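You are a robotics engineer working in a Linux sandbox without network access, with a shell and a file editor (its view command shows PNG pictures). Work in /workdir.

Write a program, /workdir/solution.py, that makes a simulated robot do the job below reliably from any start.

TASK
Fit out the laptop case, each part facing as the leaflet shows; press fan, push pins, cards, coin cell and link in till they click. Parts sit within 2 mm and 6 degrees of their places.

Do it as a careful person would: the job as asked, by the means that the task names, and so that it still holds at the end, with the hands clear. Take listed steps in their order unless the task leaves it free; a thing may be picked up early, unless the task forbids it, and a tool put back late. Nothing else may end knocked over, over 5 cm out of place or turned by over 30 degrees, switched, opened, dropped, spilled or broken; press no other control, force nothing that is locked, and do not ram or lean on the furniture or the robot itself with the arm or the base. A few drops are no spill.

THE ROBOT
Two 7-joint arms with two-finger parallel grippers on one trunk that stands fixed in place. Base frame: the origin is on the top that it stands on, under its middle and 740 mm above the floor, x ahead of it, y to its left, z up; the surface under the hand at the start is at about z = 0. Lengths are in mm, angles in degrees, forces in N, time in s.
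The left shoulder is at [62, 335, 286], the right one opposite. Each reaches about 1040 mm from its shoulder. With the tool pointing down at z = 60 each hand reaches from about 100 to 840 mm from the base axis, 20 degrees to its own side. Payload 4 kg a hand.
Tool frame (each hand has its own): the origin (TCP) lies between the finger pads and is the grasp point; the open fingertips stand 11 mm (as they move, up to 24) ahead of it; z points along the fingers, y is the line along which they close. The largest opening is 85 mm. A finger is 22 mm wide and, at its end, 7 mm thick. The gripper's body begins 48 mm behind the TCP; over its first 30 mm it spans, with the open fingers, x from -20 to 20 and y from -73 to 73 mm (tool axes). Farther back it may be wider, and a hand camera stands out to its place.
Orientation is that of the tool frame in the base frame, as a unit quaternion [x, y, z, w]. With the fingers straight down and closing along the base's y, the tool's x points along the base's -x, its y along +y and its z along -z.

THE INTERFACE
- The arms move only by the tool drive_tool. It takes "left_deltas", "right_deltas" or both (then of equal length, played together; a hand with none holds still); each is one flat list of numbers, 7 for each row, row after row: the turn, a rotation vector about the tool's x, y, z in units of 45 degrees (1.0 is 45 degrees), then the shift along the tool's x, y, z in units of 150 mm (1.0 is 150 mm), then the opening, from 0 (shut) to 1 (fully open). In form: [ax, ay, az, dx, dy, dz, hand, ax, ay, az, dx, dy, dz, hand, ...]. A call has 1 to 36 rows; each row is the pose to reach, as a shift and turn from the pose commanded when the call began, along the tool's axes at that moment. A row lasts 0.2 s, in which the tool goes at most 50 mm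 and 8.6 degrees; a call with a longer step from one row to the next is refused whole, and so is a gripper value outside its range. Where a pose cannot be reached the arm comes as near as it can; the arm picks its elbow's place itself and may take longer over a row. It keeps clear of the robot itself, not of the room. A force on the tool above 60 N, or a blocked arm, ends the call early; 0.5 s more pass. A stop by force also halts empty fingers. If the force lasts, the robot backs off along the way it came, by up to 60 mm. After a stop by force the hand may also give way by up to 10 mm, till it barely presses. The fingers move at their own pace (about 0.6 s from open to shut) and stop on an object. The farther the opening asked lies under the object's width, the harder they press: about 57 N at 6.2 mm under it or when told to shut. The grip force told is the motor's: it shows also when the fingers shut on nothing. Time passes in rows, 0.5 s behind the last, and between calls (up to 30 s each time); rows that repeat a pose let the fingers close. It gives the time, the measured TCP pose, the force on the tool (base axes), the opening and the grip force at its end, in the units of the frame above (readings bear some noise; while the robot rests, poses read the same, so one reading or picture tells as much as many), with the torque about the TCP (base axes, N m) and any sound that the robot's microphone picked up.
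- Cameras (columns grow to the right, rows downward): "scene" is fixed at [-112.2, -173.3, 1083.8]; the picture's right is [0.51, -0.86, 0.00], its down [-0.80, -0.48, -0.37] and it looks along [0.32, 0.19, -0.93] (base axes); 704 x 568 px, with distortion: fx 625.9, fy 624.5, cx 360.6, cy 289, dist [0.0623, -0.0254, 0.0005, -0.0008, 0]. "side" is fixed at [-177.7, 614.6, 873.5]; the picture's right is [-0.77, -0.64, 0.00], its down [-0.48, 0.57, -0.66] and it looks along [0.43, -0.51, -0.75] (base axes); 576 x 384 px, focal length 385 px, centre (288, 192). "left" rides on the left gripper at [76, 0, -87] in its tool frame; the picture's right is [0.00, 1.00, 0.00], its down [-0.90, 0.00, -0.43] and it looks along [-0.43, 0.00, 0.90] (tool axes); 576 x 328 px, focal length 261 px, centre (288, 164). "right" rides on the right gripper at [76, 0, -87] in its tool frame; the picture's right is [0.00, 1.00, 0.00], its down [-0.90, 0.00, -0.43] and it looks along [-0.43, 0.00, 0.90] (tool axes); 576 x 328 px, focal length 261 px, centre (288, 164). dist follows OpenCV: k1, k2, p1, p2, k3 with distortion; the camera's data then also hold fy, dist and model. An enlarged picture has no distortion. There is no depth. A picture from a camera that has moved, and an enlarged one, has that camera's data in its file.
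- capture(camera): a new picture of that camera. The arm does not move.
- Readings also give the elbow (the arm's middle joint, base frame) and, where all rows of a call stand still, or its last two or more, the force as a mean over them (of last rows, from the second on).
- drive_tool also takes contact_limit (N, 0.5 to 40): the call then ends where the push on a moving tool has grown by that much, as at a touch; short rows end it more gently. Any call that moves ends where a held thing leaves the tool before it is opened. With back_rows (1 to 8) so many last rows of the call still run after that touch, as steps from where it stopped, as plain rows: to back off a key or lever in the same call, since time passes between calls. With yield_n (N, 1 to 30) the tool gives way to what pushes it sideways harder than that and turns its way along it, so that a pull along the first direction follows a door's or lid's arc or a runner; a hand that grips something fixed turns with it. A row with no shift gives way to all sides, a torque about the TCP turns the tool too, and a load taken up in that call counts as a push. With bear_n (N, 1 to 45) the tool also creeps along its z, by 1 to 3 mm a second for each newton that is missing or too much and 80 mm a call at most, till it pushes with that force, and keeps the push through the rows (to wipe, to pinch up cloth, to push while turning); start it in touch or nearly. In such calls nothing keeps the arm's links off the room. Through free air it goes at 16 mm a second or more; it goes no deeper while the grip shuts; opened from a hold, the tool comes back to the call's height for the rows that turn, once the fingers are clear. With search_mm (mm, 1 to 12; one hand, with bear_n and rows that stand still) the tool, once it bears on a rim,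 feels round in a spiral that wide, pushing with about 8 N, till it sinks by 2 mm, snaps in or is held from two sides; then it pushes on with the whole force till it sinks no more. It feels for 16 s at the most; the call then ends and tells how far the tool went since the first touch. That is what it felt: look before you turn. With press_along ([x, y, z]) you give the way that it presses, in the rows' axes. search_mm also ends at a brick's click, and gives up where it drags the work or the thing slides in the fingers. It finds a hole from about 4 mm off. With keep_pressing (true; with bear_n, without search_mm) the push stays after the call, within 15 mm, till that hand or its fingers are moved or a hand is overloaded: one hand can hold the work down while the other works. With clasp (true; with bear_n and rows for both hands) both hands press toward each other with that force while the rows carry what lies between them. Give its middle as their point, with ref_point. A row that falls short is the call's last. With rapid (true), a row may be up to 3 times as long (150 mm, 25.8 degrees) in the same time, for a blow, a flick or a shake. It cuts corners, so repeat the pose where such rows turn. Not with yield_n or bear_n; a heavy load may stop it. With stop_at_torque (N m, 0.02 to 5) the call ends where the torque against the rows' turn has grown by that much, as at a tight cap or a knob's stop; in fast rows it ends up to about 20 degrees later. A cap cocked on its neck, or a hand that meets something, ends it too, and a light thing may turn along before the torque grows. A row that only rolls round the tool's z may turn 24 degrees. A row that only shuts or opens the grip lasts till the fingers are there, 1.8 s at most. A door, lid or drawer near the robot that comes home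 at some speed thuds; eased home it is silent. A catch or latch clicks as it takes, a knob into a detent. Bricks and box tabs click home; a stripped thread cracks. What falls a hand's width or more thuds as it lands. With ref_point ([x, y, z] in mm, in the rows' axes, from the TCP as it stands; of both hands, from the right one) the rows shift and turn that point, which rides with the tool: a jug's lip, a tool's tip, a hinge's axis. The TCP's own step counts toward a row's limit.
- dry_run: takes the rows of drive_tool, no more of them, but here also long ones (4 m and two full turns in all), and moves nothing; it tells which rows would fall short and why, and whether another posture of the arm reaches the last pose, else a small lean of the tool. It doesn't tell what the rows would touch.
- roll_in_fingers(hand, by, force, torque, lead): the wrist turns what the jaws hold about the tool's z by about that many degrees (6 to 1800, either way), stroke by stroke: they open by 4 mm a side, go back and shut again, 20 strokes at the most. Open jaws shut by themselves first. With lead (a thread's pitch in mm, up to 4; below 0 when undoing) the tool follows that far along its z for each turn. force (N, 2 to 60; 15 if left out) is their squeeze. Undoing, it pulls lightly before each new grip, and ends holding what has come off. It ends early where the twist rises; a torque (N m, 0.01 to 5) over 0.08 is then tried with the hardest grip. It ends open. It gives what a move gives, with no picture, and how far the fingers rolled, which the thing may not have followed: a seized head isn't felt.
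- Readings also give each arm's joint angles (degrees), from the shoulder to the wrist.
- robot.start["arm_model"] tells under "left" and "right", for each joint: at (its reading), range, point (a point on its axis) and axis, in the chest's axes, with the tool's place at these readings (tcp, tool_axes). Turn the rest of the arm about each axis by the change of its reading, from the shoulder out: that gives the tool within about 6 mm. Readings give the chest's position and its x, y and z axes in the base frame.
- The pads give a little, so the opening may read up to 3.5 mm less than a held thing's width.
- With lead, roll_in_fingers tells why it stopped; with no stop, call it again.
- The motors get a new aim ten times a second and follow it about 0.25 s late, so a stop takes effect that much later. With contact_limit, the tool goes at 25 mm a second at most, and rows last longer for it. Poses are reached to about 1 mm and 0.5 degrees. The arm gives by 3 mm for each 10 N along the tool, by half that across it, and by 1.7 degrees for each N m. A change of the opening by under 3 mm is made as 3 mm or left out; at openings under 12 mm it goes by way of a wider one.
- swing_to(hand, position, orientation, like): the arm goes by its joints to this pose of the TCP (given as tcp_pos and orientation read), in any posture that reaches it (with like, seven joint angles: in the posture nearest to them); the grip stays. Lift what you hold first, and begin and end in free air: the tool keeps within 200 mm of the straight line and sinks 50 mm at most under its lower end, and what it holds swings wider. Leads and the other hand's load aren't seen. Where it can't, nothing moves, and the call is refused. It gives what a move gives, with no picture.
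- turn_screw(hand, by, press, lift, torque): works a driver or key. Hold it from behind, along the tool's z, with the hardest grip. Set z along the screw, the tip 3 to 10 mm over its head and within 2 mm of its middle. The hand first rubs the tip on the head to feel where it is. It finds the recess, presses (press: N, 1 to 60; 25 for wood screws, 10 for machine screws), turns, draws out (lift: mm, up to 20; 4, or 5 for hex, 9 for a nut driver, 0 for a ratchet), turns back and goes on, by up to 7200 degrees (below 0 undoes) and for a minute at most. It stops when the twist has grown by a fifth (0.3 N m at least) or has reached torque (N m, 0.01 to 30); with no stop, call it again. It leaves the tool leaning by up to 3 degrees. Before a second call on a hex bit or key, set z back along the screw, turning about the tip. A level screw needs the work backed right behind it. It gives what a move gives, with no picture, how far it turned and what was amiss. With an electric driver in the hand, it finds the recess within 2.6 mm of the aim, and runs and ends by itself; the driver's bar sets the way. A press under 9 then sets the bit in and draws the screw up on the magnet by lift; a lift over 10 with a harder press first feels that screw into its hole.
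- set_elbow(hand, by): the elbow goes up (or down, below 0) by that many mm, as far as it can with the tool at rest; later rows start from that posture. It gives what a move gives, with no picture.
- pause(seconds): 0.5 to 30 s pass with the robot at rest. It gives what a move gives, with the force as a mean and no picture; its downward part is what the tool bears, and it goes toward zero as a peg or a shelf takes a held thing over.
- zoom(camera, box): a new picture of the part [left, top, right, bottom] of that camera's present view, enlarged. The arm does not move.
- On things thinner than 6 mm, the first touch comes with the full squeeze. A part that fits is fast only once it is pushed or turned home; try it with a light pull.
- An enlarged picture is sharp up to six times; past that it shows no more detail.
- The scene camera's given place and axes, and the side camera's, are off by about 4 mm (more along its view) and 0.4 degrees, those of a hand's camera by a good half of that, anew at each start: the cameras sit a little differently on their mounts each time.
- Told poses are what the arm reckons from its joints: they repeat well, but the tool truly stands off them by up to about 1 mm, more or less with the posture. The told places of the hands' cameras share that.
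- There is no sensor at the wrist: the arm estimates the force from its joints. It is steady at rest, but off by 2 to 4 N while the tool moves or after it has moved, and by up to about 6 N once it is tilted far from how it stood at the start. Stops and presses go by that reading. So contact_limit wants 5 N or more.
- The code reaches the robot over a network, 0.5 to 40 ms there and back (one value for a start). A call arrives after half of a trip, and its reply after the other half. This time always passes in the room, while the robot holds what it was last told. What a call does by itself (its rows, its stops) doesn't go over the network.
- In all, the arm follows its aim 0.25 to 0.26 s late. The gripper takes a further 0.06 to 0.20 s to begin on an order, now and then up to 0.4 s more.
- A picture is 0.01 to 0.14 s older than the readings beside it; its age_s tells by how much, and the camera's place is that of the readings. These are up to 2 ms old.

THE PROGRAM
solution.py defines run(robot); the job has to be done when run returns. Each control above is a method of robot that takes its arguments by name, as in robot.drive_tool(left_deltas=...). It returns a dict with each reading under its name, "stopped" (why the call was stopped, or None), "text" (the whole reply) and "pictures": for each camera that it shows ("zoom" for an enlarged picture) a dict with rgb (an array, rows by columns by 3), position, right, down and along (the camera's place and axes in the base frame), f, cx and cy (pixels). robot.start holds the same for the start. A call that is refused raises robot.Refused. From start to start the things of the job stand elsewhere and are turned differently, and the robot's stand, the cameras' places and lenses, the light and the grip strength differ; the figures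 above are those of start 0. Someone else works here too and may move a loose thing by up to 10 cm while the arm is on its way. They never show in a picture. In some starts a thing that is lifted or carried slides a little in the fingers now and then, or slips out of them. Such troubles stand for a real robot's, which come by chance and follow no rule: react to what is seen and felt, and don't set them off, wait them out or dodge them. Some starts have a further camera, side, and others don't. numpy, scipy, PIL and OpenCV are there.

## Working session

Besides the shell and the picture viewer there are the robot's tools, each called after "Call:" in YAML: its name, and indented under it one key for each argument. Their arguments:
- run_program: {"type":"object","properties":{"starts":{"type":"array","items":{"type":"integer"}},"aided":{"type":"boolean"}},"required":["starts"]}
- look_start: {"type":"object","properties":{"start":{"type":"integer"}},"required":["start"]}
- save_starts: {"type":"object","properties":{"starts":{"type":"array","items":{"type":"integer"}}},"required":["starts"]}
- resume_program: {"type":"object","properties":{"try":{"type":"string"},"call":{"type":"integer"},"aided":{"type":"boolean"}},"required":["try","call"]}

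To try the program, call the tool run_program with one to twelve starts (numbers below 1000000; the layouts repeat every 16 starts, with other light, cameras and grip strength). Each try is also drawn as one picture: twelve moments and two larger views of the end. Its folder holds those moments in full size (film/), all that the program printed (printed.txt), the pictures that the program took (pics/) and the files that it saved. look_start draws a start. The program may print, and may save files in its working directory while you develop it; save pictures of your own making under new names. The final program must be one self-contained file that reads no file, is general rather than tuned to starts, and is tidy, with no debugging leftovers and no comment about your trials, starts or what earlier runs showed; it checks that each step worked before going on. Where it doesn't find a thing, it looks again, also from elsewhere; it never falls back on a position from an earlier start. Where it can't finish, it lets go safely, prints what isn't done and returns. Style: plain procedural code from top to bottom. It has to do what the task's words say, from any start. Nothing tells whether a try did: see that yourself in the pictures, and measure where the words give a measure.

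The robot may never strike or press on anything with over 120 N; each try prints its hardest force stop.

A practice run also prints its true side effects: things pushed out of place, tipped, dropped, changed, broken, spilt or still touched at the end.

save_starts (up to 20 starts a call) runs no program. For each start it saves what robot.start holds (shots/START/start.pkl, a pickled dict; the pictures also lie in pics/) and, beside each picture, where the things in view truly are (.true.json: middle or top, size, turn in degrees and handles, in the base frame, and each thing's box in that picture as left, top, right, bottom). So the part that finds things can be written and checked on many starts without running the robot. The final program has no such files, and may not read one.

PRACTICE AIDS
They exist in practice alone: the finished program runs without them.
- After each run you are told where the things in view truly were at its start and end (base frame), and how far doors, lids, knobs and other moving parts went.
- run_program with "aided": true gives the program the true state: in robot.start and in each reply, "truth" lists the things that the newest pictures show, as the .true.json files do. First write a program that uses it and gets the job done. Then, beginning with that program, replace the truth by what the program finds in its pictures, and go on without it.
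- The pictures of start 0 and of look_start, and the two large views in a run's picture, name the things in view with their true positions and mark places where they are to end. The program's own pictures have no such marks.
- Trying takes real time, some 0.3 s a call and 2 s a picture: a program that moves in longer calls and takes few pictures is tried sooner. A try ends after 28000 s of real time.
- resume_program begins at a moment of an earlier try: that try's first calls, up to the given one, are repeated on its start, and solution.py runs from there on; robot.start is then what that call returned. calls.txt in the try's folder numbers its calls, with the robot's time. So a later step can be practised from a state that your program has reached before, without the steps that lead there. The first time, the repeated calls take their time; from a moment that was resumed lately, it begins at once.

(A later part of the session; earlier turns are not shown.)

```bash
cd /workdir; cat src/f_plan.py
```

```text
# ---------------------------------------------------------------- choosing a grip

# The leaflet's steps: the part, its seat in the case and whether it is pressed.
STEPS = [('speaker', (-134, -65, 11), False), ('speaker', (134, -65, 11), False),
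         ('hinge', (-122, 88.5, 11), False), ('hinge', (122, 88.5, 11), False),
         ('port', (125, 29, 12.7), False), ('touchpad', (0, -65, 11), False), ('fan', (-124.05, 19, 11), True),
         ('sink', (-58, 61, 17), False), ('pin', (-58, 84, 19), True), ('pin', (-58, 38, 19), True),
         ('memory', (18, 75, 15.3), True), ('memory', (18, 29, 15.3), True), ('coin', (-62, -5, 15.5), True),
         ('storage', (8, -11, 15.3), True), ('link', (96, 9, 16.5), True), ('radio', (118, 40.2, 16.4), True),
         ('battery', (0, -65, 14.3), False)]

# Where a part may be held, the best hold first: the closing line's angle from its y, the width, the place of
# the fingertips, how much higher they may stay, and how far the hold may slide along the part.
HOLDS = dict(speaker=[(90, 21.9, (0, 0, 2), 3.5, 12)],
             hinge=[(90, 39.7, (0, 5, 1), 3, 0), (0, 18.7, (0, 4, 1), 2.5, 0)],
             port=[(90, 44, (0, 0, -1), 1.7, 24)],
             touchpad=[(0, 40, (0, 0, -1), 1.7, 24)],
             fan=[(axis, 52, (0, 0, 2), 4, 12) for axis in (0, 90)],
             sink=[(0, 10, (-28, 0, 1.5), 2, 0), (0, 15.8, (-55, 0, -3), 3, 0)],
             memory=[(0, 30, (0, 0, -1), 1.7, 20), (90, 68, (0, 0, -1), 1.7, 6)],
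             coin=[(axis, 19.8, (0, 0, -1.6), 2.2, 4) for axis in (0, 90, 45, 135)],
             storage=[(0, 22, (0, 0, -1), 1.7, 24), (90, 80.1, (0, 0, -1), 1.7, 0)],
             link=[(0, 13.9, (0, 0, -0.2), 2, 12), (90, 44, (0, 0, -0.2), 2, 0)],
             radio=[(90, 22.1, (0, 0, -0.9), 1.6, 6), (0, 30, (0, 0, -0.9), 1.6, 6)],
             battery=[(0, 53.6, (0, 0, 1), 2.5, 30)])
TILTS = (0, 8, -8, 15, -15, 22, -22, 30, -30, 36, -36)
OPEN_BY = 8.0
LET_GO = 3.0


def home(k):
    name, place, _ = STEPS[k]
    return shift(*place) @ ry(-90 * (name == 'pin'))


def corner_at(corner, yaw, tilt, width):
    """The tool's pose that puts the fingertips' lower corner at this point."""
    return shift(*corner) @ pointing(yaw, tilt) @ shift(np.copysign(11, tilt), 0, -tip_z(width))


def grips(name, T):
    """The ways to hold a part that lies at T, the best first. grip is the tool's pose in the part's frame;
    a grip that is not true serves only to lay the part down elsewhere. A kind that has failed costs more."""
    found = pin_grips(T) if name == 'pin' else []
    for n, (axis, width, place, spare, play) in enumerate(HOLDS.get(name, [])):
        roll = np.degrees(np.arcsin((T @ rz(axis))[2, 1]))
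        for skew in {0, roll * (abs(roll) > 3)}:
            base = shift(*place) @ rz(axis) @ rx(-skew) @ shift(0, 0, -width / 2 * np.sin(np.radians(abs(skew))))
            span = width * np.cos(np.radians(skew)) + 1.6 * np.sin(np.radians(abs(skew)))
            for slide, tilt, flip in product({play * share for share in (-1, -0.5, -0.25, 0, 0.25, 0.5, 1)}, TILTS, (0, 180)):
                a, depth = np.radians(abs(tilt) + 0.01), spare + 0.6
                back = np.copysign(min(22 * np.cos(a), depth / np.tan(a)) - depth * np.tan(a), tilt) / 2
                back *= 0.3 if name == 'coin' and tilt else 1
                G = base @ shift(slide, 0, 0) @ rz(flip) @ corner_at((-back, 0, 0), 0, tilt, span)
                found.append(dict(cost=0.8 * n + abs(tilt) / 8 + abs(slide) / 5 + abs(skew) / 4, grip=G, width=span,
                                  spare=spare, true=not skew, kind=(n, round(slide / 16), not skew)))
    for way in found:
        way['cost'] += 4 * S['missed'].count(way['kind'])
    return sorted(found, key=lambda way: way['cost'])


def pin_grips(T):
    """A lying pin is taken nearly square to the fingers with its shaft standing out past their side, so that the hand
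    can turn over and set it in; else by its head, its shaft or its ends, to be laid where there is room for that.
    One that stands on its shaft is taken from above, and one that stands on its head aslant, to be laid down."""
    def way(cost, G, width, spare, kind, true=False):
        return dict(cost=cost, grip=G, width=width, spare=spare, true=true, kind=kind)

    def over(tilt, z, width):
        return corner_at((-np.copysign(11 - abs(tilt) / 4, tilt), 0, z), 0, tilt, width)

    if T[2, 0] >= 0.6:
        return [way(0, ry(90) @ rz(yaw) @ over(0, 2, 11), 11, 2.8, yaw % 180 // 60, True) for yaw in range(0, 360, 30)]
    if T[2, 0] <= -0.6:
        return [way(abs(abs(tilt) - 45) / 10 + 2 * (width < 11), ry(-90) @ rz(yaw) @ corner_at((-tilt / 45, 0, z), 0, tilt, width),
                    width, spare, (width, yaw % 180 // 60))
                for yaw, tilt, (width, z, spare) in product(range(0, 360, 30), (45, -45, 35, -35, 55, -55), ((11, -7.5, 2), (4.1, 0.6, 1.2)))]
    found = [way(0, corner_at((20.3, 0, -5.2), 0, -10, 11), 11, 1.2, 'square', True)]
    for tilt, flip, slide in product(TILTS, (0, 180), (0, 7, -7)):
        cost = 0.1 + abs(tilt) / 8 + abs(slide) / 8
        found.append(way(cost, shift(4 + slide, 0, 0) @ rz(flip) @ over(tilt, -5, 11), 11, 2.8, ('head', slide)))
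        found.append(way(cost + 2, shift(1.1, slide, 0) @ rz(flip + 90) @ over(tilt, -3, 13.8), 13.8, 1.8, ('ends', slide)))
    for tilt, flip in product((0.01, 8), (0, 180)):
        G = shift(-1 - tilt / 8, 0, -2.4) @ rz(flip) @ corner_at((0, 0, 0), 0, tilt if flip else -tilt, 4.1)
        found.append(way(2.5 + tilt / 8, G, 4.1, 1.7, 'shaft'))
    return found


def seat_poses(k, G):
    """The poses in the case's frame at which a part held so is let in. A pin leans a little to keep the hand's body off the case."""
    name, place, _ = STEPS[k]
    if name != 'pin':
        return [home(k)]
    slant = max(21 + np.degrees(np.arcsin(G[0, 2])), 0)
    return [shift(*place) @ rz(yaw) @ shift(0, 0, -4.5) @ ry(slant - 90) @ shift(4.5, 0, 0) for yaw in range(0, 360, 15)]


def finger_points(width, spread):
    """Points on the fingers' ends, in the tool's frame, while they open by so much from this width."""
    ends = [(x, 0) for x in np.linspace(-11.4, 11.4, 13)] + [(x, -z) for x in (-11.4, 11.4) for z in (2.5, 5, 9)]
    return np.array([(x, side * (w / 2 + y), tip_z(w) + z) for x, z in ends for side in (-1, 1)
                     for w, y in ((width, 0.3), (width, 2), (width, 4.2), (width, 6.6), (min(width + spread, 85), 7))])


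def headroom(T, width, spread, things, most=9.0):
    """How far the tool has to stay above this pose for the fingers to keep off these things."""
    points = apply(T, finger_points(width, spread))
    near = [(shape, pose) for shape, pose in things if distances(shape, pose, points.mean(0)[None])[0] < width / 2 + 30]
    for rise in np.arange(0, most, 0.3):
        if all(distances(shape, pose, points + (0, 0, rise)).min() > 0.05 for shape, pose in near):
            return rise
    return np.inf


def load_of(name, G):
    """The corners of a box around a held part, in the tool's frame."""
    points = SHAPES[name]['points']
    return apply(inv(G), list(product(*np.c_[points.min(0), points.max(0)])))


def workable(hand, T, width, load=NOTHING, room=0.0):
    """Whether the hand can work at this pose and come to it from above."""
    return reachable(hand, (T, raised(T, 45)), width, load, room)


def ground_under(thing, points):
    """How high the ground is under points beside a part. A part on its pad has the tray around it."""
    low = lowest(thing['name'], thing['T'])
    if low > 10 or within_case(thing['T']):
        return np.full(len(points), min(low, TRAY))
    levels, spots = [], points * (1, 1, 0) + (0, 0, 3)
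    for view in thing['views']:
        covered = [hidden(shape, T, spots + (*offset, 0), view['T'][:3, 3]) for offset in circle(0, 0, 1.3, 4)
                   for shape, T in ((SHAPES[thing['name']], raised(thing['T'], 1)), view['blockers'][0])]
        levels.append(np.where(np.any(covered, axis=0), np.inf, floor_level(view, project(view, spots)[None])[0]))
    levels = np.min(levels + [np.full(len(points), np.inf)], axis=0)
    return np.where((levels > low + 3) & (levels < np.inf), levels, low)


def pick_rise(thing, way, spread):
    """How far a grip has to be raised to keep the fingers off all else. What the part rests on may be touched,
    so the case counts as lying no higher than the part's lowest point allows."""
    name, T = thing['name'], thing['T']
    points = apply(T @ way['grip'], finger_points(way['width'], spread))
    rise = max((ground_under(thing, points) - points[:, 2]).max(), 0)
    others = [(SHAPES[other['name']], other['T']) for other in S['things']
              if other['score'] > 0.55 and norm(other['T'][:2, 3] - T[:2, 3]) > 9]
    sunk = max(distances(SHAPES['case'], S['case'], apply(T, SHAPES[name]['points'])).min(), -1.5)
    others += [(shape, raised(S['case'] @ U, min(sunk, 0))) for shape, U in in_case()]
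    return rise + headroom(raised(T @ way['grip'], rise), way['width'], spread, others, way['spare'] - rise)


def stretch(hand, T):
    """A small cost for working near either end of the arm's reach."""
    return ((norm(apply(T, (0, 0, -310)) - shoulder(hand)) - 480) / 250) ** 4


def looked_from(thing, hand, pose):
    """Whether the last close look at a part was taken by this hand, from above about this pose."""
    if not thing['looks'] or thing['looks'][-1][0] != hand:
        return False
    d = gap(thing['looks'][-1][1], pose)
    return norm(d[:3]) < 32 and norm(d[3:]) < 25


def lifts(thing, way):
    """The hands that can take a part with this grip, each with the grip as it then is. Where there is little room,
    the fingers open less. A grip that needs one more look costs the more, the more looks there have been."""
    pose = thing['T'] @ way['grip']
    costs = {hand: way['cost'] + stretch(hand, pose) + min(len(thing['looks']), 3) * (not looked_from(thing, hand, pose))
             for hand in SIDE if workable(hand, pose, way['width'] + OPEN_BY)}
    for spread in (OPEN_BY, LET_GO + 0.5) if costs else ():
        rise = pick_rise(thing, way, spread)
        if rise < np.inf:
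            return [dict(way, hand=hand, rise=rise, spread=spread, grip=inv(thing['T']) @ raised(pose, rise),
                         cost=cost + rise + (OPEN_BY - spread) / 2) for hand, cost in costs.items()]
    return []


def way_in(k, hand, G, width, source):
    """The best pose at the seat for a part held so, for a hand that comes from a pose: (cost, pose in the case's frame)."""
    found, before = [(np.inf, None)], posture(hand, source) if source is not None else None
    for seat in seat_poses(k, G):
        T = S['case'] @ seat @ G
        if workable(hand, T, width, load_of(STEPS[k][0], G)):
            far = 0 if before is None else sweep(before, posture(hand, T)) / 200
            cramped = 1 - workable(hand, T, width, room=15)
            rise = headroom(seat @ G, width, LET_GO, in_case(), 6)
            found.append((rise / 2 + max(rise - 3, 0) + stretch(hand, T) + far + cramped, seat))
    return min(found, key=lambda way: way[0])


def direct_plan(k, thing):
    """The best way for one hand to take a part to its seat, or None."""
    best = dict(cost=12)
    for way in grips(thing['name'], thing['T']):
        if way['cost'] >= best['cost'] - 0.6:
            break
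        for lift in lifts(thing, way) if way['true'] else []:
            extra, seat = way_in(k, lift['hand'], lift['grip'], lift['width'], thing['T'] @ lift['grip'])
            if lift['cost'] + extra < best['cost']:
                best = dict(lift, cost=lift['cost'] + extra, seat=seat)
    return best if 'seat' in best else None


def detour(spots, source):
    """What the way from a point to the case costs by way of these spots. Behind the robot's stand there is little room."""
    return norm(spots - S['case'][:3, 3], axis=1) + 0.6 * norm(spots - source, axis=1) + 5 * np.maximum(60 - spots[:, 0], 0)


def free_spots(radius, source):
    """Places on the bare mat with this much room around them, those on the shortest way from a point to the case first."""
    x, y = np.meshgrid(np.arange(*S['bench'][:, 0], 4), np.arange(*S['bench'][:, 1], 4))
    P = np.stack([x, y, 0 * x], -1)
    bare = cv2.medianBlur(np.uint8(np.any([floor_level(view, project(view, P)) == 0 for view in S['views']], axis=0)), 5)
    for thing in S['things']:
        bare[norm(P[..., :2] - thing['T'][:2, 3], axis=-1) < norm(SHAPES[thing['name']]['points'], axis=1).max()] = 0
    room = cv2.distanceTransform(np.pad(bare, 1), cv2.DIST_L2, 5)[1:-1, 1:-1] * 4
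    spots = P[::6, ::6][room[::6, ::6] > radius]
    return spots[np.argsort(detour(spots, source))]


def put_pose(name, rest, G, width):
    """The tool's pose that lays a part held so on the mat, with its closing line level. A pin that was
    taken standing is let go with its shaft still a little raised."""
    if name == 'pin':
        rest = rest @ ry(np.clip(np.degrees(np.arcsin(G[0, 2])) - 20, 0, 20)) @ rx(np.degrees(np.arctan2(-G[1, 2], -G[2, 2])))
    T = rest @ G
    level_out = frame(turn(unit(np.cross(T[:3, 1], (0, 0, 1))), -np.degrees(np.arcsin(T[2, 1]))))
    T = shift(*rest[:3, 3]) @ level_out @ shift(*-rest[:3, 3]) @ T
    return raised(T, 0.3 - apply(T, np.r_[finger_points(width, LET_GO), apply(inv(G), SHAPES[name]['points'])])[:, 2].min())


def staging_plan(k, ways_up, source):
    """A way to lay a part, held in one of these ways, on the mat where it can be taken anew for its seat, or None."""
    name = STEPS[k][0]
    stance = stances(name)[0][0]
    stance = stance @ ry(4.5) @ shift(0, 0, -1.2) if name == 'sink' else stance
    onward = [(way, hand) for way in [way for way in grips(name, stance) if way['true']][:24] for hand in SIDE
              if way_in(k, hand, way['grip'], way['width'], None)[0] < np.inf]
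    for room, spot in product((30, 0), free_spots(norm(SHAPES[name]['points'], axis=1).max() + 30, source) if ways_up else []):
        found = []
        for yaw in range(0, 360, 45):
            rest = shift(*spot) @ rz(yaw) @ stance
            later = next((way['cost'] + stretch(hand, rest @ way['grip']) for way, hand in onward if stretch(hand, rest @ way['grip']) < 0.4
                          and workable(hand, rest @ way['grip'], way['width'] + OPEN_BY, room=room)), None)
            for lift in ways_up if later is not None else []:
                T = put_pose(name, rest, lift['grip'], lift['width'])
                if workable(lift['hand'], T, lift['width'], load_of(name, lift['grip']), room):
                    found.append(dict(lift, cost=10 + lift['cost'] + later + stretch(lift['hand'], T), rest=rest))
                    break
        if found:
            return min(found, key=lambda plan: plan['cost'])
    return None


def plan_for(k, thing):
    """How to take a part: straight to its seat if one grip serves, else to the mat. None if no grip does."""
    ways_up = (lift for way in grips(thing['name'], thing['T']) for lift in lifts(thing, way))
    return direct_plan(k, thing) or staging_plan(k, sorted(islice(ways_up, 16), key=lambda lift: lift['cost']), thing['T'][:3, 3])


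def tidied(name, T):
    """Of the poses that look the same, the one nearest to the case's turn; a pin's is the one with its y level."""
    if name == 'pin':
        y = unit(np.cross((0, 0, 1), T[:3, 0])) if abs(T[2, 0]) < 0.999 else T[:3, 1]
        return frame(np.c_[T[:3, 0], y, np.cross(T[:3, 0], y)], T[:3, 3])
    period = ALIKE_AFTER.get(name, 360)
    return T @ rz(-period * round(heading((inv(S['case']) @ T)[:, 0]) / period))
```

```bash
cd /workdir; cat src/g_look.py
```

```text
# ---------------------------------------------------------------- looking about

def vantage(point, height, jitter=0.0, thrift=0.0):
    """A hand and a pose from which its camera sees a point from above, clear of the fingers.
    The nearer hand is taken; a parked one counts as farther by thrift."""
    hands = sorted(SIDE, key=lambda hand: norm(point[:2] - shoulder(hand)[:2]) + thrift * S['idle'][hand])
    offsets = np.vstack([(0, 0)] + [circle(0, 0, height * r, 8) for r in (0.14, 0.28, 0.44)]) + S['random'].normal(0, jitter, 2)
    for offset in offsets:
        eye = np.array([*(point[:2] + offset), height])
        z = unit(point - eye)
        for hand in hands:
            for yaw in (0, 180, 90, -90):
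                x = unit(np.cross(z, apply(rz(yaw), (1, 0, 0))))
                T = frame(np.c_[x, np.cross(z, x), z], eye) @ rx(-13) @ inv(CAMERA)
                if reachable(hand, [T], 85, room=15):
                    return hand, T
    raise Failed('there is nowhere to look from')


def overview(hand, T):
    travel(hand, T)
    if opening(hand) < 80:
        set_fingers(hand, 85)
    return dict(zoom(hand, (288, 100), 165), pose=T)


def calibrate(hand):
    """Finds how the camera truly sits on the hand, from how it sees its own fingers."""
    S['fix'][hand], errors, tips = np.eye(4), [], shift(0, 0, 12)
    starts = [shift(0.8 * u, y, 0.6 * u) for u in np.arange(-8, 9, 2) for y in np.arange(-8, 9, 2)]
    for width in (50, 42, 34, 26, 38, 46, 30, 20):
        set_fingers(hand, width)
        pads = model(finger_solids(opening(hand))[:4])
        pads['edges'] = pads['edges'][pads['edges'][:, [2, 5]].max(1) > tip_z(opening(hand)) - 30]
        view = dict(look(hand, apply(tool(hand), pads['points']), 8), blockers=[])
        fits = [fit(pads, view['tool'] @ start, [view], (3, 3, 4, 0.3, 0.3, 0.4), 1.5, view['tool']) for start in starts]
        T, shares = max(fits, key=lambda result: result[1][0])
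        if shares[0] > 0.68:
            errors.append(gap(view['tool'] @ tips, T @ tips))
            starts = [inv(view['tool']) @ T]
        if len(errors) == 5:
            break
    if not errors:
        raise Failed(f'the {hand} camera does not show its fingers')
    S['fix'][hand] = inv(CAMERA) @ tips @ inv(nudge(np.median(errors, axis=0))) @ inv(tips) @ CAMERA
    set_fingers(hand, 85)


def survey(jitter=0.0):
    """Takes pictures of the whole bench from above."""
    low, high = S['bench']
    places = [vantage(np.array([*(low + (high - low) * (u, v)), 0]), 500, jitter) for v in (0.81, 0.5, 0.19) for u in (0.2, 0.5, 0.8)]
    return [overview(hand, T) for hand, T in sorted(places, key=lambda place: place[0])]


def set_up():
    """Parks both arms, checks the cameras and finds the case, the bench around it and the leaflet."""
    for hand in SIDE:
        move(hand, raised(aim(hand), max(400 - tool(hand)[2, 3], 0)))
    for hand in sorted(SIDE, key=lambda hand: -SIDE[hand] * tool(hand)[1, 3]):
        swing(hand, parking(hand), posture(hand, parking(hand)))
    set_bench(S['bench'])
    for y in (150, -150):
        hand, T = vantage(np.array([290.0, y, 0]), 600)
        travel(hand, T)
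        calibrate(hand)
        S['views'].append(zoom(hand, (288, 164), 288))
        pixels = S['views'][-1]['rgb'][:200].reshape(-1, 3)
        S['white'][hand] = np.median(pixels[pixels.min(1) > np.percentile(pixels.min(1), 88)], axis=0)
    share, S['case'] = find_case(S['views'])
    if share < 0.6:
        S['views'] = survey()
        share, S['case'] = find_case(S['views'])
    if share < 0.6:
        raise Failed('the case was not found')
    set_bench(S['case'][:2, 3] + np.array([(-390, -650), (410, 650)]))
    S['leaflet'] = find_leaflet(S['views'])[1]
    S['views'] = survey()
    S['leaflet'] = find_leaflet(S['views'])[1]
    for name in sorted({step[0] for step in STEPS}, key=lambda name: -size_of(name)):
        seek(name, S['views'], S['bench'], False)


def missing(name):
    return sum(step[0] == name and k not in S['placed'] for k, step in enumerate(STEPS))


def over_case(points):
    return (np.abs(apply(inv(S['case']), points)[..., :2]) < (174, 120)).all(-1)


def within_case(T):
    return over_case(T[:3, 3])


def unclaimed(name, T, case_too):
    """Whether a pose is on the bench and clear of the parts that are known already, and of the case unless that is searched too."""
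    if (np.abs(T[:2, 3] - S['bench'].mean(0)) > np.ptp(S['bench'], axis=0) / 2 - 10).any() or (within_case(T) and not case_too):
        return False
    if any(STEPS[k][0] == name and norm((S['case'] @ U)[:2, 3] - T[:2, 3]) < 8 for k, U in S['placed'].items()):
        return False
    return all(distances(SHAPES[thing['name']], thing['T'], np.array([[*T[:2, 3], thing['T'][2, 3] + 1]]))[0] > 3
               for thing in S['things'] if thing['name'] == name or (thing['score'] > 0.6 and not case_too))


def seek(name, views, area, lost):
    """Notes the likeliest places of the parts of this name that are still unknown, and a few more where the part is
    small or was lost. A lost one may lie aslant, or in the case."""
    wanted = missing(name) - sum(thing['name'] == name and thing['score'] > 0.6 for thing in S['things'])
    found = sightings(name, views, area, lambda T: unclaimed(name, T, lost), 10 if lost or name == 'sink' else 1.5)
    for score, T, view in found[:max(wanted + 3 * (lost or size_of(name) < 25), 0)]:
        score *= 0.7 ** sum(other == name and norm(T[:2, 3] - place) < 10 for other, place in S['doubted'])
        if score > (0.25 if lost else 0.4):
            note(name, T, score, [view])


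def note(name, T, score, views=()):
    """Notes where a part lies, and the pictures that show it there."""
    eye = views[-1]['T'] if views else raised(T, 200)
    S['things'].append(dict(name=name, T=tidied(name, T), score=score, views=views, eye=eye, looks=[]))


def forget(thing):
    S['things'] = [other for other in S['things'] if other is not thing]


def all_known(name):
    """Whether as many parts of this name are known for sure as are still to be fitted."""
    return sum(thing['name'] == name and thing['score'] > 0.8 for thing in S['things']) >= missing(name)


def search(name, point):
    """Looks for a lost part wherever something has changed since the earlier pictures, beginning near a point.
    Only the newest picture of the case tells what has changed in it."""
    def remoteness(old):
        return norm(ground(old, (288, 164), 0)[:2] - point[:2]) - 1000 * (old is S['before'] and over_case(point))

    def likely():
        return sum(thing['name'] == name and thing['score'] > 0.5 for thing in S['things'])

    S['things'] = [thing for thing in S['things'] if thing['name'] != name or thing['score'] > 0.6]
    known = likely()
    for old in sorted(S['views'] + [S['before']], key=remoteness):
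        view = overview(old['hand'], old['pose'])
        view['changed'] = changes(old, view) * np.float32((old is S['before']) | ~over_case(ground(view, PIXELS, 12)))
        seek(name, [view], S['bench'], True)
        if likely() > known:
            return


def two_views(hand, pose, points, width):
    """Two close pictures of these points from well apart, with the tool turned as in this pose."""
    def serves(T):
        camera = dict(T=T @ CAMERA, f=261.4, c=np.array([288, 164]))
        apart = unit(camera['T'][:3, 3] - middle) @ unit((last @ CAMERA)[:3, 3] - middle) < np.cos(np.radians(13))
        return (apart and (np.abs(project(camera, middle) - (288, 130)) < (200, 105)).all()
                and not hidden(model(finger_solids(wide)), T, middle[None], camera['T'][:3, 3])[0] and reachable(hand, (T, last), wide)
                and room_for(hand, arm_balls(hand, posture(hand, T), 85)) > 6)

    last, middle, wide = raised(pose, 45), points.mean(0), min(width + 36, 85)
    offsets = [(-65, 0, 75), (-30, 55, 75), (-30, -55, 75), (-45, 0, 95), (0, 55, 60), (0, -55, 60), (45, 0, 60), (-35, 0, 45),
               (0, 40, 45), (0, -40, 45), (70, 0, 100), (0, 0, 130)]
    firsts = (shift(*apply(rz(heading(pose[:, 1]) + 90), offset)) @ pose for offset in offsets)
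    first = next(filter(serves, firsts), None)
    if first is None:
        S['barred'].append((hand, pose))
        raise Failed('there is no second view')
    travel(hand, first)
    set_fingers(hand, wide)
    views = [look(hand, points, 22)]
    if move(hand, last):
        raise Failed('stopped while looking')
    return views + [look(hand, points, 22)]


def locate(name, T, seen_in, views):
    """Fits a part that lies about at T to two close pictures, trying it level first: (likeness, pose)."""
    shape = SHAPES[name]
    outline = apply(T, shape['points'])[:, :2]
    area = outline.min(0) - 20, outline.max(0) + 20
    found = matches(name, views[1], area, 12, np.clip(size_of(name) / 45, 0.45, 2.5), 2)
    guesses = [(T, seen_in)] + [(U, views[1]) for _, U in found[:3 if name == 'pin' else 1]]
    best = (0.0, T)
    for slant in (0, 7, 15, 24, 35):
        for (guess, view), way in product(guesses, range(0, 360 if slant else 1, 45 if slant > 10 else 90)):
            aslant = shift(*guess[:3, 3]) @ rz(heading(guess[:, 0]) + way) @ rx(slant) @ rz(-heading(guess[:, 0]) - way) @ frame(guess[:3, :3])
            for z in (None, 0, TRAY, PAD, 19):
                start = aslant if z is None else slid(aslant, view, z - lowest(name, aslant))
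                U, shares = fit(shape, start, views, looseness(name, (4, 4, 4), 6), 1.8)
                best = max(best, (likeness(name, U, views, shares), U), key=lambda result: result[0])
                if best[0] > 0.8 and name != 'pin':
                    return best
        if best[0] > 0.68 or best[0] < 0.15:
            break
    return best


def examine(thing, hand, pose, width):
    """Looks closely at a part, from above the pose at which it is to be taken. If one that was plain to see is gone, looks around."""
    name = thing['name']
    views = two_views(hand, pose, apply(thing['T'], SHAPES[name]['points']), width)
    score, T = locate(name, thing['T'], dict(T=thing['eye']), views)
    if score < (0.4 if name == 'pin' else 0.5):
        forget(thing)
        S['doubted'].append((name, thing['T'][:2, 3]))
        if thing['score'] > 0.7 and not all_known(name):
            search(name, thing['T'][:3, 3])
        return
    T = tidied(name, fit(SHAPES[name], T, views, looseness(name, (3, 3, 3), 6), 0.6)[0])
    if name == 'pin' and T[2, 0] < -0.94:
        T = fit(SHAPES[name], shift(*T[:3, 3]) @ ry(90), views, (3, 3, 3, 0.01, 0.01, 0.01), 1.2)[0]
    elif np.sin(np.radians(lean(T))) * size_of(name) < 2 and T[2, 2] > 0:
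        T = shift(*T[:3, 3]) @ rz(heading(T[:, 0]))
    over = lowest(name, T) - max(z for z in (-np.inf, 0, TRAY, PAD) if z < lowest(name, T))
    if 0.6 < over < 3 and not within_case(T):
        T = slid(T, views[1], 0.6 - over)
    thing.update(T=T, score=1 + score, views=views, eye=views[1]['T'], looks=thing['looks'] + [(hand, pose)])
```

```bash
cd /workdir; cat src/h_job.py src/i_run.py
```

```text
# ---------------------------------------------------------------- handling the parts

HOVER = 12.0
PROUD = 1.3
SQUEEZE = dict(port=4.2, pin=6.0)


def offsets(k, T):
    """How far a part at this pose in the case's frame is from its seat: sideways, upward and in its lean."""
    name, points = STEPS[k][0], SHAPES[STEPS[k][0]]['points']
    moves = apply(T, points) - apply(home(k), points)
    sideways = norm(moves.mean(0)[:2]) if name in ('pin', 'coin') else norm(moves[:, :2], axis=1).max()
    return sideways, moves[:, 2].mean(), lean(T @ inv(home(k)))


def in_seat(k, T):
    """Whether a part at this pose in the case's frame needs no more than a push."""
    sideways, high, slant = offsets(k, T)
    return high < 4 and (sideways < 2.5 and slant < 18 if STEPS[k][0] == 'pin' else sideways < 1.8 and slant < 10)


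def above(point):
    """A hand and a pose from which two close pictures of a point can be taken."""
    for tilt, yaw, hand in product(TILTS, range(0, 360, 45), SIDE):
        pose = shift(*point) @ pointing(yaw, tilt) @ shift(0, 0, -24)
        if workable(hand, pose, 50):
            return hand, pose
    return None


def choose(k):
    """Finds a part for this step and looks at it until there is a plan that has been seen from close by.
    What lies in the case is taken first. There is no plan for a part that lies in its seat already."""
    name = STEPS[k][0]
    for _ in range(12):
        things = [thing for thing in S['things'] if thing['name'] == name and thing['score'] > 0.8 * all_known(name)]
        things.sort(key=lambda thing: -thing['score'] - (thing['score'] > 0.4) * within_case(thing['T']))
        if not things:
            seek(name, survey(40), S['bench'], True)
            continue
        thing = things[0]
        if thing['looks'] and in_seat(k, inv(S['case']) @ thing['T']):
            return thing, None
        plan = plan_for(k, thing)
        if plan:
            hand, pose = plan['hand'], thing['T'] @ plan['grip']
            if looked_from(thing, hand, pose) and reachable(hand, (aim(hand), pose), plan['width']):
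                return thing, plan
            examine(thing, hand, pose, plan['width'])
        elif not thing['looks'] and above(thing['T'][:3, 3]):
            examine(thing, *above(thing['T'][:3, 3]), 40)
        else:
            forget(thing)
            S['doubted'].append((name, thing['T'][:2, 3]))
    raise Failed(f'no {name} was found within reach')


def lower(hand, T):
    """Goes down to a pose unless something is touched first. Tells by how much it fell short."""
    before = force(hand)[2]
    for limit in (7, 8.5, 10):
        if not move(hand, T, step=2.5, contact_limit=limit) or force(hand)[2] - before > 3 or tool(hand)[2, 3] < T[2, 3] + 0.5:
            break
    return tool(hand)[2, 3] - T[2, 3]


def pick(thing, plan):
    """Takes a part up and notes how it is held. Where the fingers have little room, they go down till they touch."""
    name, hand, width, pose = thing['name'], plan['hand'], plan['width'], thing['T'] @ plan['grip']
    thing['looks'] = []
    S['missed'].append(plan['kind'])
    if move(hand, raised(pose, 13), width + plan['spread'], step=15):
        raise Failed('stopped above the part')
    deeper = min(plan['rise'], 0.9)
    if lower(hand, raised(pose, -deeper)) - deeper > max(plan['spare'] - plan['rise'], 1.2):
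        raise Failed('the fingers met something')
    set_fingers(hand, width - SQUEEZE.get(name, 2.5 if plan['true'] else 4.5))
    if not holding(hand) or abs(opening(hand) - width) > (2 if plan['true'] else 4):
        set_fingers(hand, width + plan['spread'])
        raise Failed('the grip did not take')
    G = plan['grip'].copy()
    G[:3, 3] += G[:3, :3] @ (gap(pose, tool(hand))[:3] * (1, 0, 1))
    forget(thing)
    S['load'] = dict(plan, name=name, grip=G, width=opening(hand), cost=0, source=thing['T'])
    if move(hand, raised(aim(hand), 16), step=6) or not holding(hand):
        raise Failed('the part was not lifted')
    S['missed'].pop()


def in_hand(name, G, view):
    """The tool's pose in the held part's frame, as the picture shows it."""
    across = np.abs(G[:3, 1]) > 0.7
    spread = (*np.where(across, 0.3, (1.0, 1.0, 0.5)), *np.where(across, 2.5, (0.7, 0.7, 8 if name == 'coin' else 0.7)))
    view, best = dict(view, blockers=view['blockers'][:1]), (0.0, None)
    for n, (a, x) in enumerate(product((0, 9, -9), (0, 3, -3, 6, -6, 10, -10))):
        start = view['tool'] @ shift(x, 0, 20) @ ry(a) @ shift(0, 0, -20) @ inv(G)
        T, shares = fit(SHAPES[name], start, [view], spread, 1.5)
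        best = max(best, (shares[0] - 0.1 * (n > 0), T), key=lambda result: result[0])
        if best[0] > 0.72:
            break
    if best[0] < 0.35:
        raise Failed('the part does not show in the hand')
    return inv(best[1]) @ view['tool']


def case_in(views):
    """Where the case stands as these pictures have it."""
    fits = [fit(SHAPES['case'], S['case'] @ shift(*start), views, (2, 2, 0.8, 0.1, 0.1, 0.3), 1.8, S['case'])
            for start in ((0, 0, 0), (1.5, 0, 0), (-1.5, 0, 0), (0, 1.5, 0), (0, -1.5, 0))]
    return max(fits, key=lambda result: result[1].sum())[0]


def let_go(spread):
    hand, width = S['load']['hand'], S['load']['width']
    S['load'] = None
    set_fingers(hand, width + spread)
    move(hand, raised(aim(hand), 14), step=5)


def line_up(seat):
    """Brings the held part over its seat by the picture. Gives the tool's pose at the seat."""
    name, hand = S['load']['name'], S['load']['hand']
    shape = SHAPES[name]
    for _ in range(4):
        if not holding(hand):
            raise Failed('the part slipped out')
        view = look(hand, np.r_[apply(tool(hand) @ inv(S['load']['grip']), shape['points']), apply(S['case'] @ seat, shape['points'])], 28)
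        G = S['load']['grip'] = in_hand(name, S['load']['grip'], view)
        view['blockers'].append((shape, view['tool'] @ inv(G)))
        goal = case_in([view]) @ seat @ G
        d = gap(tool(hand), raised(goal, HOVER))
        if not reachable(hand, (aim(hand), goal), S['load']['width']):
            raise Failed('the part cannot be lined up')
        if move(hand, raised(goal, HOVER - 2), step=8):
            raise Failed('stopped above the seat')
        if norm(d[:3]) < 3 and norm(d[3:]) < 1.5:
            break
    return goal


def ease_in(hand, T):
    """Goes down in small steps and feels at rest after each, since the arm feels little while a level tool moves.
    Tells by how much it fell short."""
    move(hand, raised(T, 6), step=3)
    before = force(hand)[2]
    for height in (4.4, 3.2, 2.1, 1, 0):
        if move(hand, raised(T, height)) or force(hand)[2] - before > 5:
            break
    return tool(hand)[2, 3] - T[2, 3]


def set_in(k, seat):
    """Carries the held part to its seat, lines it up and lets it in. Where a pin misses its hole, it is tried all round."""
    load, pressed, is_pin = S['load'], STEPS[k][2], STEPS[k][0] == 'pin'
    hand = load['hand']
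    travel(hand, raised(S['case'] @ seat @ load['grip'], HOVER), load_of(load['name'], load['grip']))
    for attempt, aside in enumerate([(0, 0), *circle(0, 0, 1.2, 6)] if is_pin else [(0, 0)] * 3):
        goal = shift(*aside, 0) @ line_up(seat)
        rise = max(headroom(seat @ load['grip'], load['width'] - 1, 0, in_case()), PROUD * pressed)
        if rise > 6:
            raise Failed('the part has slid too far in the fingers')
        if is_pin:
            deep_enough = ease_in(hand, raised(goal, PROUD + 0.2)) < 2.7
        else:
            deep_enough = lower(hand, raised(goal, rise + 0.2)) < 1.8 + 0.5 * attempt
        if deep_enough:
            return let_go(LET_GO)
        move(hand, raised(goal, HOVER), step=8)
    raise Failed('the part did not go into its seat')


def lay_down(rest):
    """Lays the held part on the mat."""
    name, hand, G, width = (S['load'][key] for key in ('name', 'hand', 'grip', 'width'))
    T = put_pose(name, rest, G, width)
    travel(hand, raised(T, 22), load_of(name, G))
    if not holding(hand):
        raise Failed('the part slipped out')
    lower(hand, T)
    let_go(OPEN_BY + 2)
    note(name, rest, 1)


def press_pose(k, T):
    """A hand, and its pose in the case's frame, to press a part that lies at T in that frame: with the shut
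    fingertips on its top, or for a pin with its head between them, so that they close the way it leans."""
    name, place, _ = STEPS[k]
    top, found = apply(home(k), SHAPES[name]['points'])[:, 2].max(), []
    width, depth, first = (11, 3.8, heading(T[:, 0]) + 90) if name == 'pin' else (0, 0, 0)
    for hand, turned, tilt in product(SIDE, range(0, 360, 30 if name == 'pin' else 45), (0,) if name == 'pin' else (0, 12, -12, 24, -24)):
        local = corner_at((place[0] - 11 * (tilt == 0), place[1], top - depth), 0, tilt, width)
        local = shift(*place) @ rz(first + turned) @ shift(*-np.array(place)) @ local
        pose = S['case'] @ local
        if workable(hand, pose, width) and headroom(local, width, OPEN_BY * (name == 'pin'), in_case()) < 0.5:
            askew = 4 * np.sin(np.radians(turned * (1 if name == 'pin' else 2))) ** 2
            found.append((stretch(hand, pose) + S['idle'][hand] + norm(gap(tool(hand), pose)[3:]) / 300 + askew + abs(tilt), hand, local))
    if not found:
        raise Failed('no hand reaches the part to press it')
    return min(found, key=lambda way: way[0])[1:]


def check(k, hand, pose):
    """Looks at a seat. Gives the case's pose, and the part's pose in its frame or None if the part is not there."""
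    name, seat = STEPS[k][0], S['case'] @ home(k)
    shape = SHAPES[name]
    views = two_views(hand, pose, apply(seat, shape['points']), 30)
    for view in views:
        view['blockers'].append((shape, seat))
    case = case_in(views)
    fits = [fit(shape, raised(case @ home(k), z), views, looseness(name, (2, 2, 2), 5), 1.5) for z in (0.6, 3)]
    T, shares = max(fits, key=lambda result: result[1].sum())
    return case, inv(case) @ T if likeness(name, T, views, shares) > 0.45 else None


def push(hand, most):
    """Pushes down, harder step by step and easing off what pushes sideways, until there is a click."""
    start, eased = tool(hand)[:3, 3], aim(hand)
    for _ in range(14):
        load, slide = force(hand) - S['unloaded'], tool(hand)[:3, 3] - start
        if S['clicked'] or norm(load) > most - 2 or norm(slide[:2]) > 2.5 or slide[2] < -5:
            break
        step = np.r_[0.1 * load[:2] - 0.5 * slide[:2], -0.3 * np.clip(most - norm(load), 4, 8)]
        if drive(hand, [shift(*step * part) @ aim(hand) for part in (0.5, 1, 1, 1)]):
            return
    move(hand, eased, step=4)


def press(name, hand, T, most):
    """Presses a part home. A pin is held by its head meanwhile, which sets it upright."""
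    width = (11 + OPEN_BY) * (name == 'pin')
    move(hand, raised(T, 12), width)
    set_fingers(hand, width)
    S['unloaded'] = force(hand)
    lower(hand, raised(T, PROUD * (name == 'pin')))
    if name == 'pin':
        set_fingers(hand, 5)
    if name != 'pin' or holding(hand):
        push(hand, most)
    if name == 'pin':
        set_fingers(hand, width)
    move(hand, raised(T, 14), step=5)


def settle(k, T):
    """Makes sure that a part let in about at T is home, pressing it if it is to click. If it is not, it counts as loose again."""
    name, _, pressed = STEPS[k]
    hand, local = press_pose(k, T)
    for attempt in range(4):
        case, T = check(k, hand, S['case'] @ local)
        if T is None or not in_seat(k, T):
            break
        sideways, high, slant = offsets(k, T)
        if sideways < 1.5 and high < 1.5 and slant < 4 and (not pressed or attempt == 3):
            return
        if attempt < 3 and not (pressed and S['clicked']):
            press(name, hand, case @ local, 54 if pressed else 8)
        if pressed and S['clicked']:
            return
    if not (pressed and S['clicked']):
        note(name, S['case'] @ (home(k) if T is None else T), 1)
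        raise Failed('the part is not home')


def put_away(k):
    """Lifts the hands, and lays on the mat what is still held."""
    for hand in SIDE:
        if tool(hand)[2, 3] < 52:
            move(hand, raised(aim(hand), 16), step=8)
    if S['load'] and holding(S['load']['hand']):
        plan = staging_plan(k, [S['load']], tool(S['load']['hand'])[:3, 3])
        if plan is None:
            raise Failed('there is nowhere to lay the part down')
        lay_down(plan['rest'])


def recover(k):
    """Clears up after a try that went wrong: frees the hands and looks for a part that was lost."""
    put_away(k)
    load, S['load'] = S['load'], None
    if load:
        point = (tool(load['hand']) @ inv(load['grip']))[:3, 3]
        if norm(point[:2] - load['source'][:2, 3]) < 15:
            note(load['name'], load['source'], 2)
        else:
            search(load['name'], point)


def fit_part(k):
    """Does one of the leaflet's steps, by way of the mat if no one grip serves from where the part lies."""
    for _ in range(4):
        thing, plan = choose(k)
        if plan is None:
            forget(thing)
            return settle(k, inv(S['case']) @ thing['T'])
        pick(thing, plan)
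        if 'seat' in plan:
            set_in(k, plan['seat'])
            return settle(k, plan['seat'])
        lay_down(plan['rest'])
    raise Failed('no grip serves')


# ---------------------------------------------------------------- the job

def tried(action, times):
    """Does something, over again if it fails. Tells whether it worked."""
    for _ in range(times):
        try:
            action()
            return True
        except Failed as failure:
            print('trying again:', failure)
    return False


def do_step(k, seated=False):
    """Fits one part, mending what goes wrong on the way; a part that is in already is first looked at."""
    def attempt():
        nonlocal seated
        if seated:
            seated = False
            return settle(k, home(k))
        recover(k)
        fit_part(k)

    def picture_case():
        S['before'] = overview(*vantage(S['case'][:3, 3], 370, thrift=1000))

    S['placed'].pop(k, None)
    S.update(clicked=k in S['latched'], barred=[], missed=[], doubted=[])
    if not (tried(picture_case, 3) and tried(attempt, 10)):
        return False
    S['placed'][k] = home(k)
    if S['clicked']:
        S['latched'].add(k)
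    return True


def astray():
    """The steps whose parts do not show in their seats in pictures of the whole case. The battery hides the touchpad."""
    doubtful = [k for k, step in enumerate(STEPS) if step[0] != 'touchpad']
    for x in (-80, 80):
        view = overview(*vantage(apply(S['case'], (x, 0, 15)), 290))
        case = case_in([view])
        for k in list(doubtful):
            name = STEPS[k][0]
            T, shares = fit(SHAPES[name], case @ home(k), [view], looseness(name, (2, 2, 0.3), 0.5), 1.5)
            if shares[0] > 0.5 and offsets(k, inv(case) @ T)[0] < 1.8:
                doubtful.remove(k)
    return doubtful


def fit_out():
    """Goes through the leaflet and then looks the whole work over. Gives the steps that are not done."""
    if not tried(set_up, 3):
        return list(range(len(STEPS)))
    for k in range(len(STEPS)):
        if not do_step(k):
            tried(lambda: put_away(k), 3)
            return list(range(k, len(STEPS)))
    doubtful = []
    tried(lambda: doubtful.extend(astray()), 3)
    return [k for k in doubtful if not do_step(k, seated=True)]


def run(robot):
    wake(robot)
    undone = fit_out()
    for hand in SIDE:
        tried(lambda: S['idle'][hand] or park(hand), 2)
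    for k, (name, _, pressed) in enumerate(STEPS):
        if k in undone:
            print(f'not done: part {k + 1}, the {name}')
        elif pressed and k not in S['latched']:
            print(f'not sure: part {k + 1}, the {name}, sits in its place, but no click was heard')
    if not undone:
        print('all parts are in')
```

```bash
cd /workdir; cat dev/tail.py dev/r1.py; tail -3 solution.py
```

```text
import pickle, traceback, time
np.set_printoptions(precision=2, suppress=True, linewidth=200)
LOG = []
def say(*a):
    print(f"[{S['now'].get('clock',0):.0f}]", *[np.round(x, 2) if isinstance(x, (float, np.floating, np.ndarray)) else x for x in a], file=open('log.txt', 'a'))
def pose6(T): return np.r_[T[:3, 3], rotvec(T[:3, :3])]
def wrap(name, after):
    f = globals()[name]
    def g(*a, **k):
        try: r = f(*a, **k)
        except Failed as e:
            name in ('pick','choose') or say(name, 'FAILED', e); raise
        after(r, *a, **k); return r
    globals()[name] = g
NP = [0]
def overlay(tag, view, items):
    im = np.clip(view['rgb'], 0, 255).astype(np.uint8).copy()
    for shape, T in items:
        p, a = seen_points(shape, T, view, 2500)
        if len(p) == 0: continue
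        P = apply(T, p); n, off, w = find_edges(view, P, a @ T[:3, :3].T, 1.5)
        for (u, v), f, ww in zip(project(view, P), off, w):
            im[int(round(v)), int(round(u))] = (0, 255, 0) if abs(f) < 1.2 and ww > .25 else (255, 0, 255)
    NP[0] += 1; cv2.putText(im, f'{NP[0]} {tag}', (4, 16), 0, .5, (255, 255, 0), 1)
    cv2.imwrite(f'o{NP[0]:03d}_{tag}.png', im[..., ::-1])
def slim(v): return dict({k: x for k, x in v.items() if k not in ('rgb', 'blockers')}, rgb=np.float16(v['rgb']),
                         blockers=[(next((n for n in SHAPES if SHAPES[n] is s), 'fingers'), T) for s, T in v['blockers']], opening=opening(v['hand']))
def keep(tag, views, **k): LOG.append(dict(tag=tag, views=[slim(v) for v in views], n=NP[0], white=dict(S['white']), **k))
def _locate(r, name, T, seen, views):
    for v in views: overlay('loc_' + name, v, [(SHAPES[name], r[1])])
    say('locate', NP[0], name, r[0], r[1][:3,3].round(1), 'yaw', round(heading(r[1][:,0])), 'lean', round(lean(r[1]),1), 'moved', round(norm((T-r[1])[:2,3])), true_of(name, r[1][:3,3]))
    keep('locate', views, name=name, T=T, r=r, seen=seen['T'])
wrap('locate', _locate)
def _inhand(r, name, G, view):
    T = view['tool'] @ inv(r); view=dict(view,blockers=view['blockers'][:1])
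    overlay('hand_' + name, view, [(SHAPES[name], T)]); say('inhand', NP[0], name, gap(view['tool'] @ inv(G), T), fit(SHAPES[name], T, [view], [1e-3] * 6, .3)[1])
    keep('inhand', [view], name=name, G=G, r=r)
wrap('in_hand', _inhand)
def _case(r, views):
    say('case', gap(S['case'], r), fit(SHAPES['case'], r, views, [1e-3] * 6, .3)[1]); overlay('case', views[-1], [(SHAPES['case'], r), views[-1]['blockers'][-1]])
    keep('case', views, r=r, case=S['case'])
wrap('case_in', _case)
wrap('lower', lambda r, hand, T: say('lower short', r, 'lat', (tool(hand) - T)[:2, 3], 'F', S['now'][hand + '_contact_force'], bool(S['now']['stopped'])))
wrap('choose', lambda r, k: say('PLAN', r[1]['hand'], 'tilt', round(180 - lean(r[0]['T'] @ r[1]['grip'])), 'cost', r[1]['cost'], r[1]['kind'], 'rise', r[1]['rise'], 'spread', r[1]['spread'], ('stage', r[1]['rest'][:2,3].round()) if 'rest' in r[1] else '') if r[1] else say('PLAN seated'))
wrap('pick', lambda r, thing, plan: say('picked', opening(plan['hand']), S['now'][plan['hand'] + '_gripper_force']))
LAST=[None]
wrap('two_views', lambda r,*a: LAST.__setitem__(0,r))
def _check(r,k,*a):
    T=r[0]@(home(k) if r[1] is None else r[1])
    for v in LAST[0]: overlay('chk', v, [(SHAPES[STEPS[k][0]], T)])
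    say('CHECK', NP[0], None if r[1] is None else np.array(offsets(k,r[1])), fit(SHAPES[STEPS[k][0]], T, LAST[0], [1e-3] * 6, .3)[1], true_of(STEPS[k][0], T[:3,3])); keep('check',LAST[0],k=k,r=r)
wrap('check',_check)
wrap('survey', lambda r,*a: keep('survey',r,case=S['case'],leaflet=S['leaflet'],bench=S['bench']))
def _changes(r,old,new):
    im=np.clip(new['rgb'],0,255).astype(np.uint8).copy(); e=cv2.morphologyEx(np.uint8(r),cv2.MORPH_GRADIENT,np.ones((2,2)))>0; im[e]=(255,0,255)
    NP[0]+=1; cv2.imwrite(f'o{NP[0]:03d}_chg.png', im[..., ::-1]); say('changes',NP[0],f'{r.mean():.3f}'); keep('chg',[old,new],case=S['case'],leaflet=S['leaflet'],bench=S['bench'],placed=dict(S['placed']))
wrap('changes',_changes)
wrap('ease_in',lambda r,hand,T: say('EASE short',r,(tool(hand)-T)[:2,3],force(hand)))
PR=[None]
def _drive(r,hand,poses,grip=None,**o):
    if PR[0] is not None and force(hand)[2]>5: PR[0].append(f"{force(hand).round().astype(int)}@{(tool(hand)[:3,3]-PR[1][:3,3]).round(1)}"+('SNAP' if 'snap' in S['now']['text'] else ''))
wrap('drive',_drive)
_press=press
def press(name,hand,T,most):
    PR[:]=[[],T]; _press(name,hand,T,most); say('press',hand,S['clicked'],*(PR[0] if len(PR[0])<5 else PR[0][:1]+PR[0][-3:])); PR[0]=None
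_swing=swing
def swing(hand,T,q):
    try: _swing(hand,T,q)
    except Refusal: say('refused',hand,joints(hand),'->',q.round(),tool(hand)[:3,3].round(),T[:3,3].round(),'other',joints(OTHER[hand])); raise

wrap('glide', lambda r, hand, q: say('GLIDE', hand, r, joints(hand), q))
wrap('calibrate', lambda r, hand: say('fix', hand, pose6(S['fix'][hand])))
wrap('seek', lambda r, name, *a: say('seek', name, *[f"{t['score']:.2f}({t['T'][0,3]:.0f},{t['T'][1,3]:.0f},{t['T'][2,3]:.0f})" for t in S['things'] if t['name'] == name]))
def _act(r, name, **a):
    extra = [l for l in r['text'].split('\n') if not l.startswith(('clock', 'left', 'right', 'chest', 'stops so', 'head pan')) and l.strip()]
    extra = [l for l in extra if not l.startswith('truth')]
    if name != 'zoom' and (extra and not a.get('contact_limit') or 'heard' in r['text']):
        h = a.get('hand', 'left' if 'left_deltas' in a else 'right')
        say(name, a.get('bear_n', ''), tool(h)[:3, 3], r[h + '_contact_force'], ' | '.join(extra)[:300])
wrap('act', _act)
def finish():
    pickle.dump(LOG, open('log.pkl', 'wb'))

TNAMES={'blue touchpad board':'touchpad','long battery pack':'battery','laptop speaker':'speaker','lid hinge':'hinge','copper heat sink':'sink','green port board':'port','cooling fan':'fan','push pin':'pin','green memory module':'memory','red storage card':'storage','coin cell':'coin','radio card':'radio','orange link connector':'link'}
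def true_of(name, p):
    tr = S['now'].get('truth') or []
    tr = tr.get('things', []) if isinstance(tr, dict) else tr
    c = [t for t in tr if TNAMES.get(t['name']) == name and 'centre' in t]
    if not c: return ''
    t = min(c, key=lambda t: norm(np.array(t['centre']) - p))
    return 'TRUE(%d,%d,%d yaw %d tilt %d z%s)' % (*t['centre'], t['yaw'], t['tilt'], [int(v) for v in t['foot_top_z']])
CALLS = [0]
def _count(r, name, **a):
    CALLS[0] += 1
    if r['clock'] > BUDGET: raise RuntimeError('out of time')
wrap('act', _count)
def pack(x):
    if isinstance(x, dict):
        for n in SHAPES:
            if x is SHAPES[n]: return '@' + n
        return {k: (np.uint8(np.clip(v + .5, 0, 255)) if k == 'rgb' else pack(v)) for k, v in x.items()}
    if isinstance(x, (list, tuple)): return type(x)(pack(v) for v in x)
    return x
def unpack(x):
    if isinstance(x, str) and x.startswith('@'): return SHAPES[x[1:]]
    if isinstance(x, dict): return {k: (np.float32(v) if k == 'rgb' else unpack(v)) for k, v in x.items()}
    if isinstance(x, (list, tuple)): return type(x)(unpack(v) for v in x)
    return x
def dump(tag):
    now = {k: v for k, v in S['now'].items() if k != 'pictures'}
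    pickle.dump((CALLS[0], pack({k: v for k, v in dict(S, now=now).items() if k != 'robot'})), open(f'state_{tag}.pkl', 'wb'))
    say('STATE', tag, 'call', CALLS[0])
def restore(robot, path):
    CALLS[0], state = pickle.load(open(path, 'rb'))
    S.clear(); S.update(unpack(state), robot=robot); S['now'] = {**S['now'], **robot.start}
    for t in S['things']: t.setdefault('looks', [])
_do_step, _set_in, _run, _set_up = do_step, set_in, run, set_up
DROPPED = set()
def set_in(k, seat):
    if k in DROPS and k not in DROPPED:
        DROPPED.add(k); load = S['load']; hand = load['hand']; rng = np.random.default_rng(k + SEED)
        B = S['case'] @ seat @ load['grip']
        for _ in range(30):
            f = rng.uniform(0.0, 0.9); T = B.copy(); T[:2, 3] += f * (tool(hand) - B)[:2, 3]; T[2, 3] = max(65, B[2, 3] + 25)
            if workable(hand, T, load['width'], load_of(load['name'], load['grip'])): break
        travel(hand, T, load_of(load['name'], load['grip'])); set_fingers(hand, load['width'] + 10)
        say('DROP at', (inv(S['case']) @ T @ inv(load['grip']))[:3, 3].round()); raise Failed('practice drop')
    return _set_in(k, seat)
def do_step(k, seated=False):
    if k not in ONLY: return True
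    if RESUME and k in S['placed'] and not seated: return True
    say('======', k, STEPS[k][0]); dump(k); r = _do_step(k, seated)
    if not r: say('GAVE UP', k); tried(lambda: put_away(k), 2)
    return True
def tried(action, times):
    for _ in range(min(times, TRIES)):
        try: action(); return True
        except Failed as e: say('failed:', e)
    return False
def set_up():
    if not RESUME: _set_up(); say('case', pose6(S['case']), 'leaflet', gap(S['case'], S['leaflet']))
_wake = wake
def wake(robot):
    restore(robot, '/workdir/runs/' + RESUME + '.pkl') if RESUME else _wake(robot)
wrap('astray', lambda r: say('astray', r))
def run(robot):
    try: _run(robot)
    except Exception: say(traceback.format_exc()); print(traceback.format_exc()[-500:])
    finish()
    finish()
ONLY=range(17); TRIES=6; DROPS=[]; SEED=0; RESUME=None; BUDGET=2200
TRIES=3; BUDGET=2100
```

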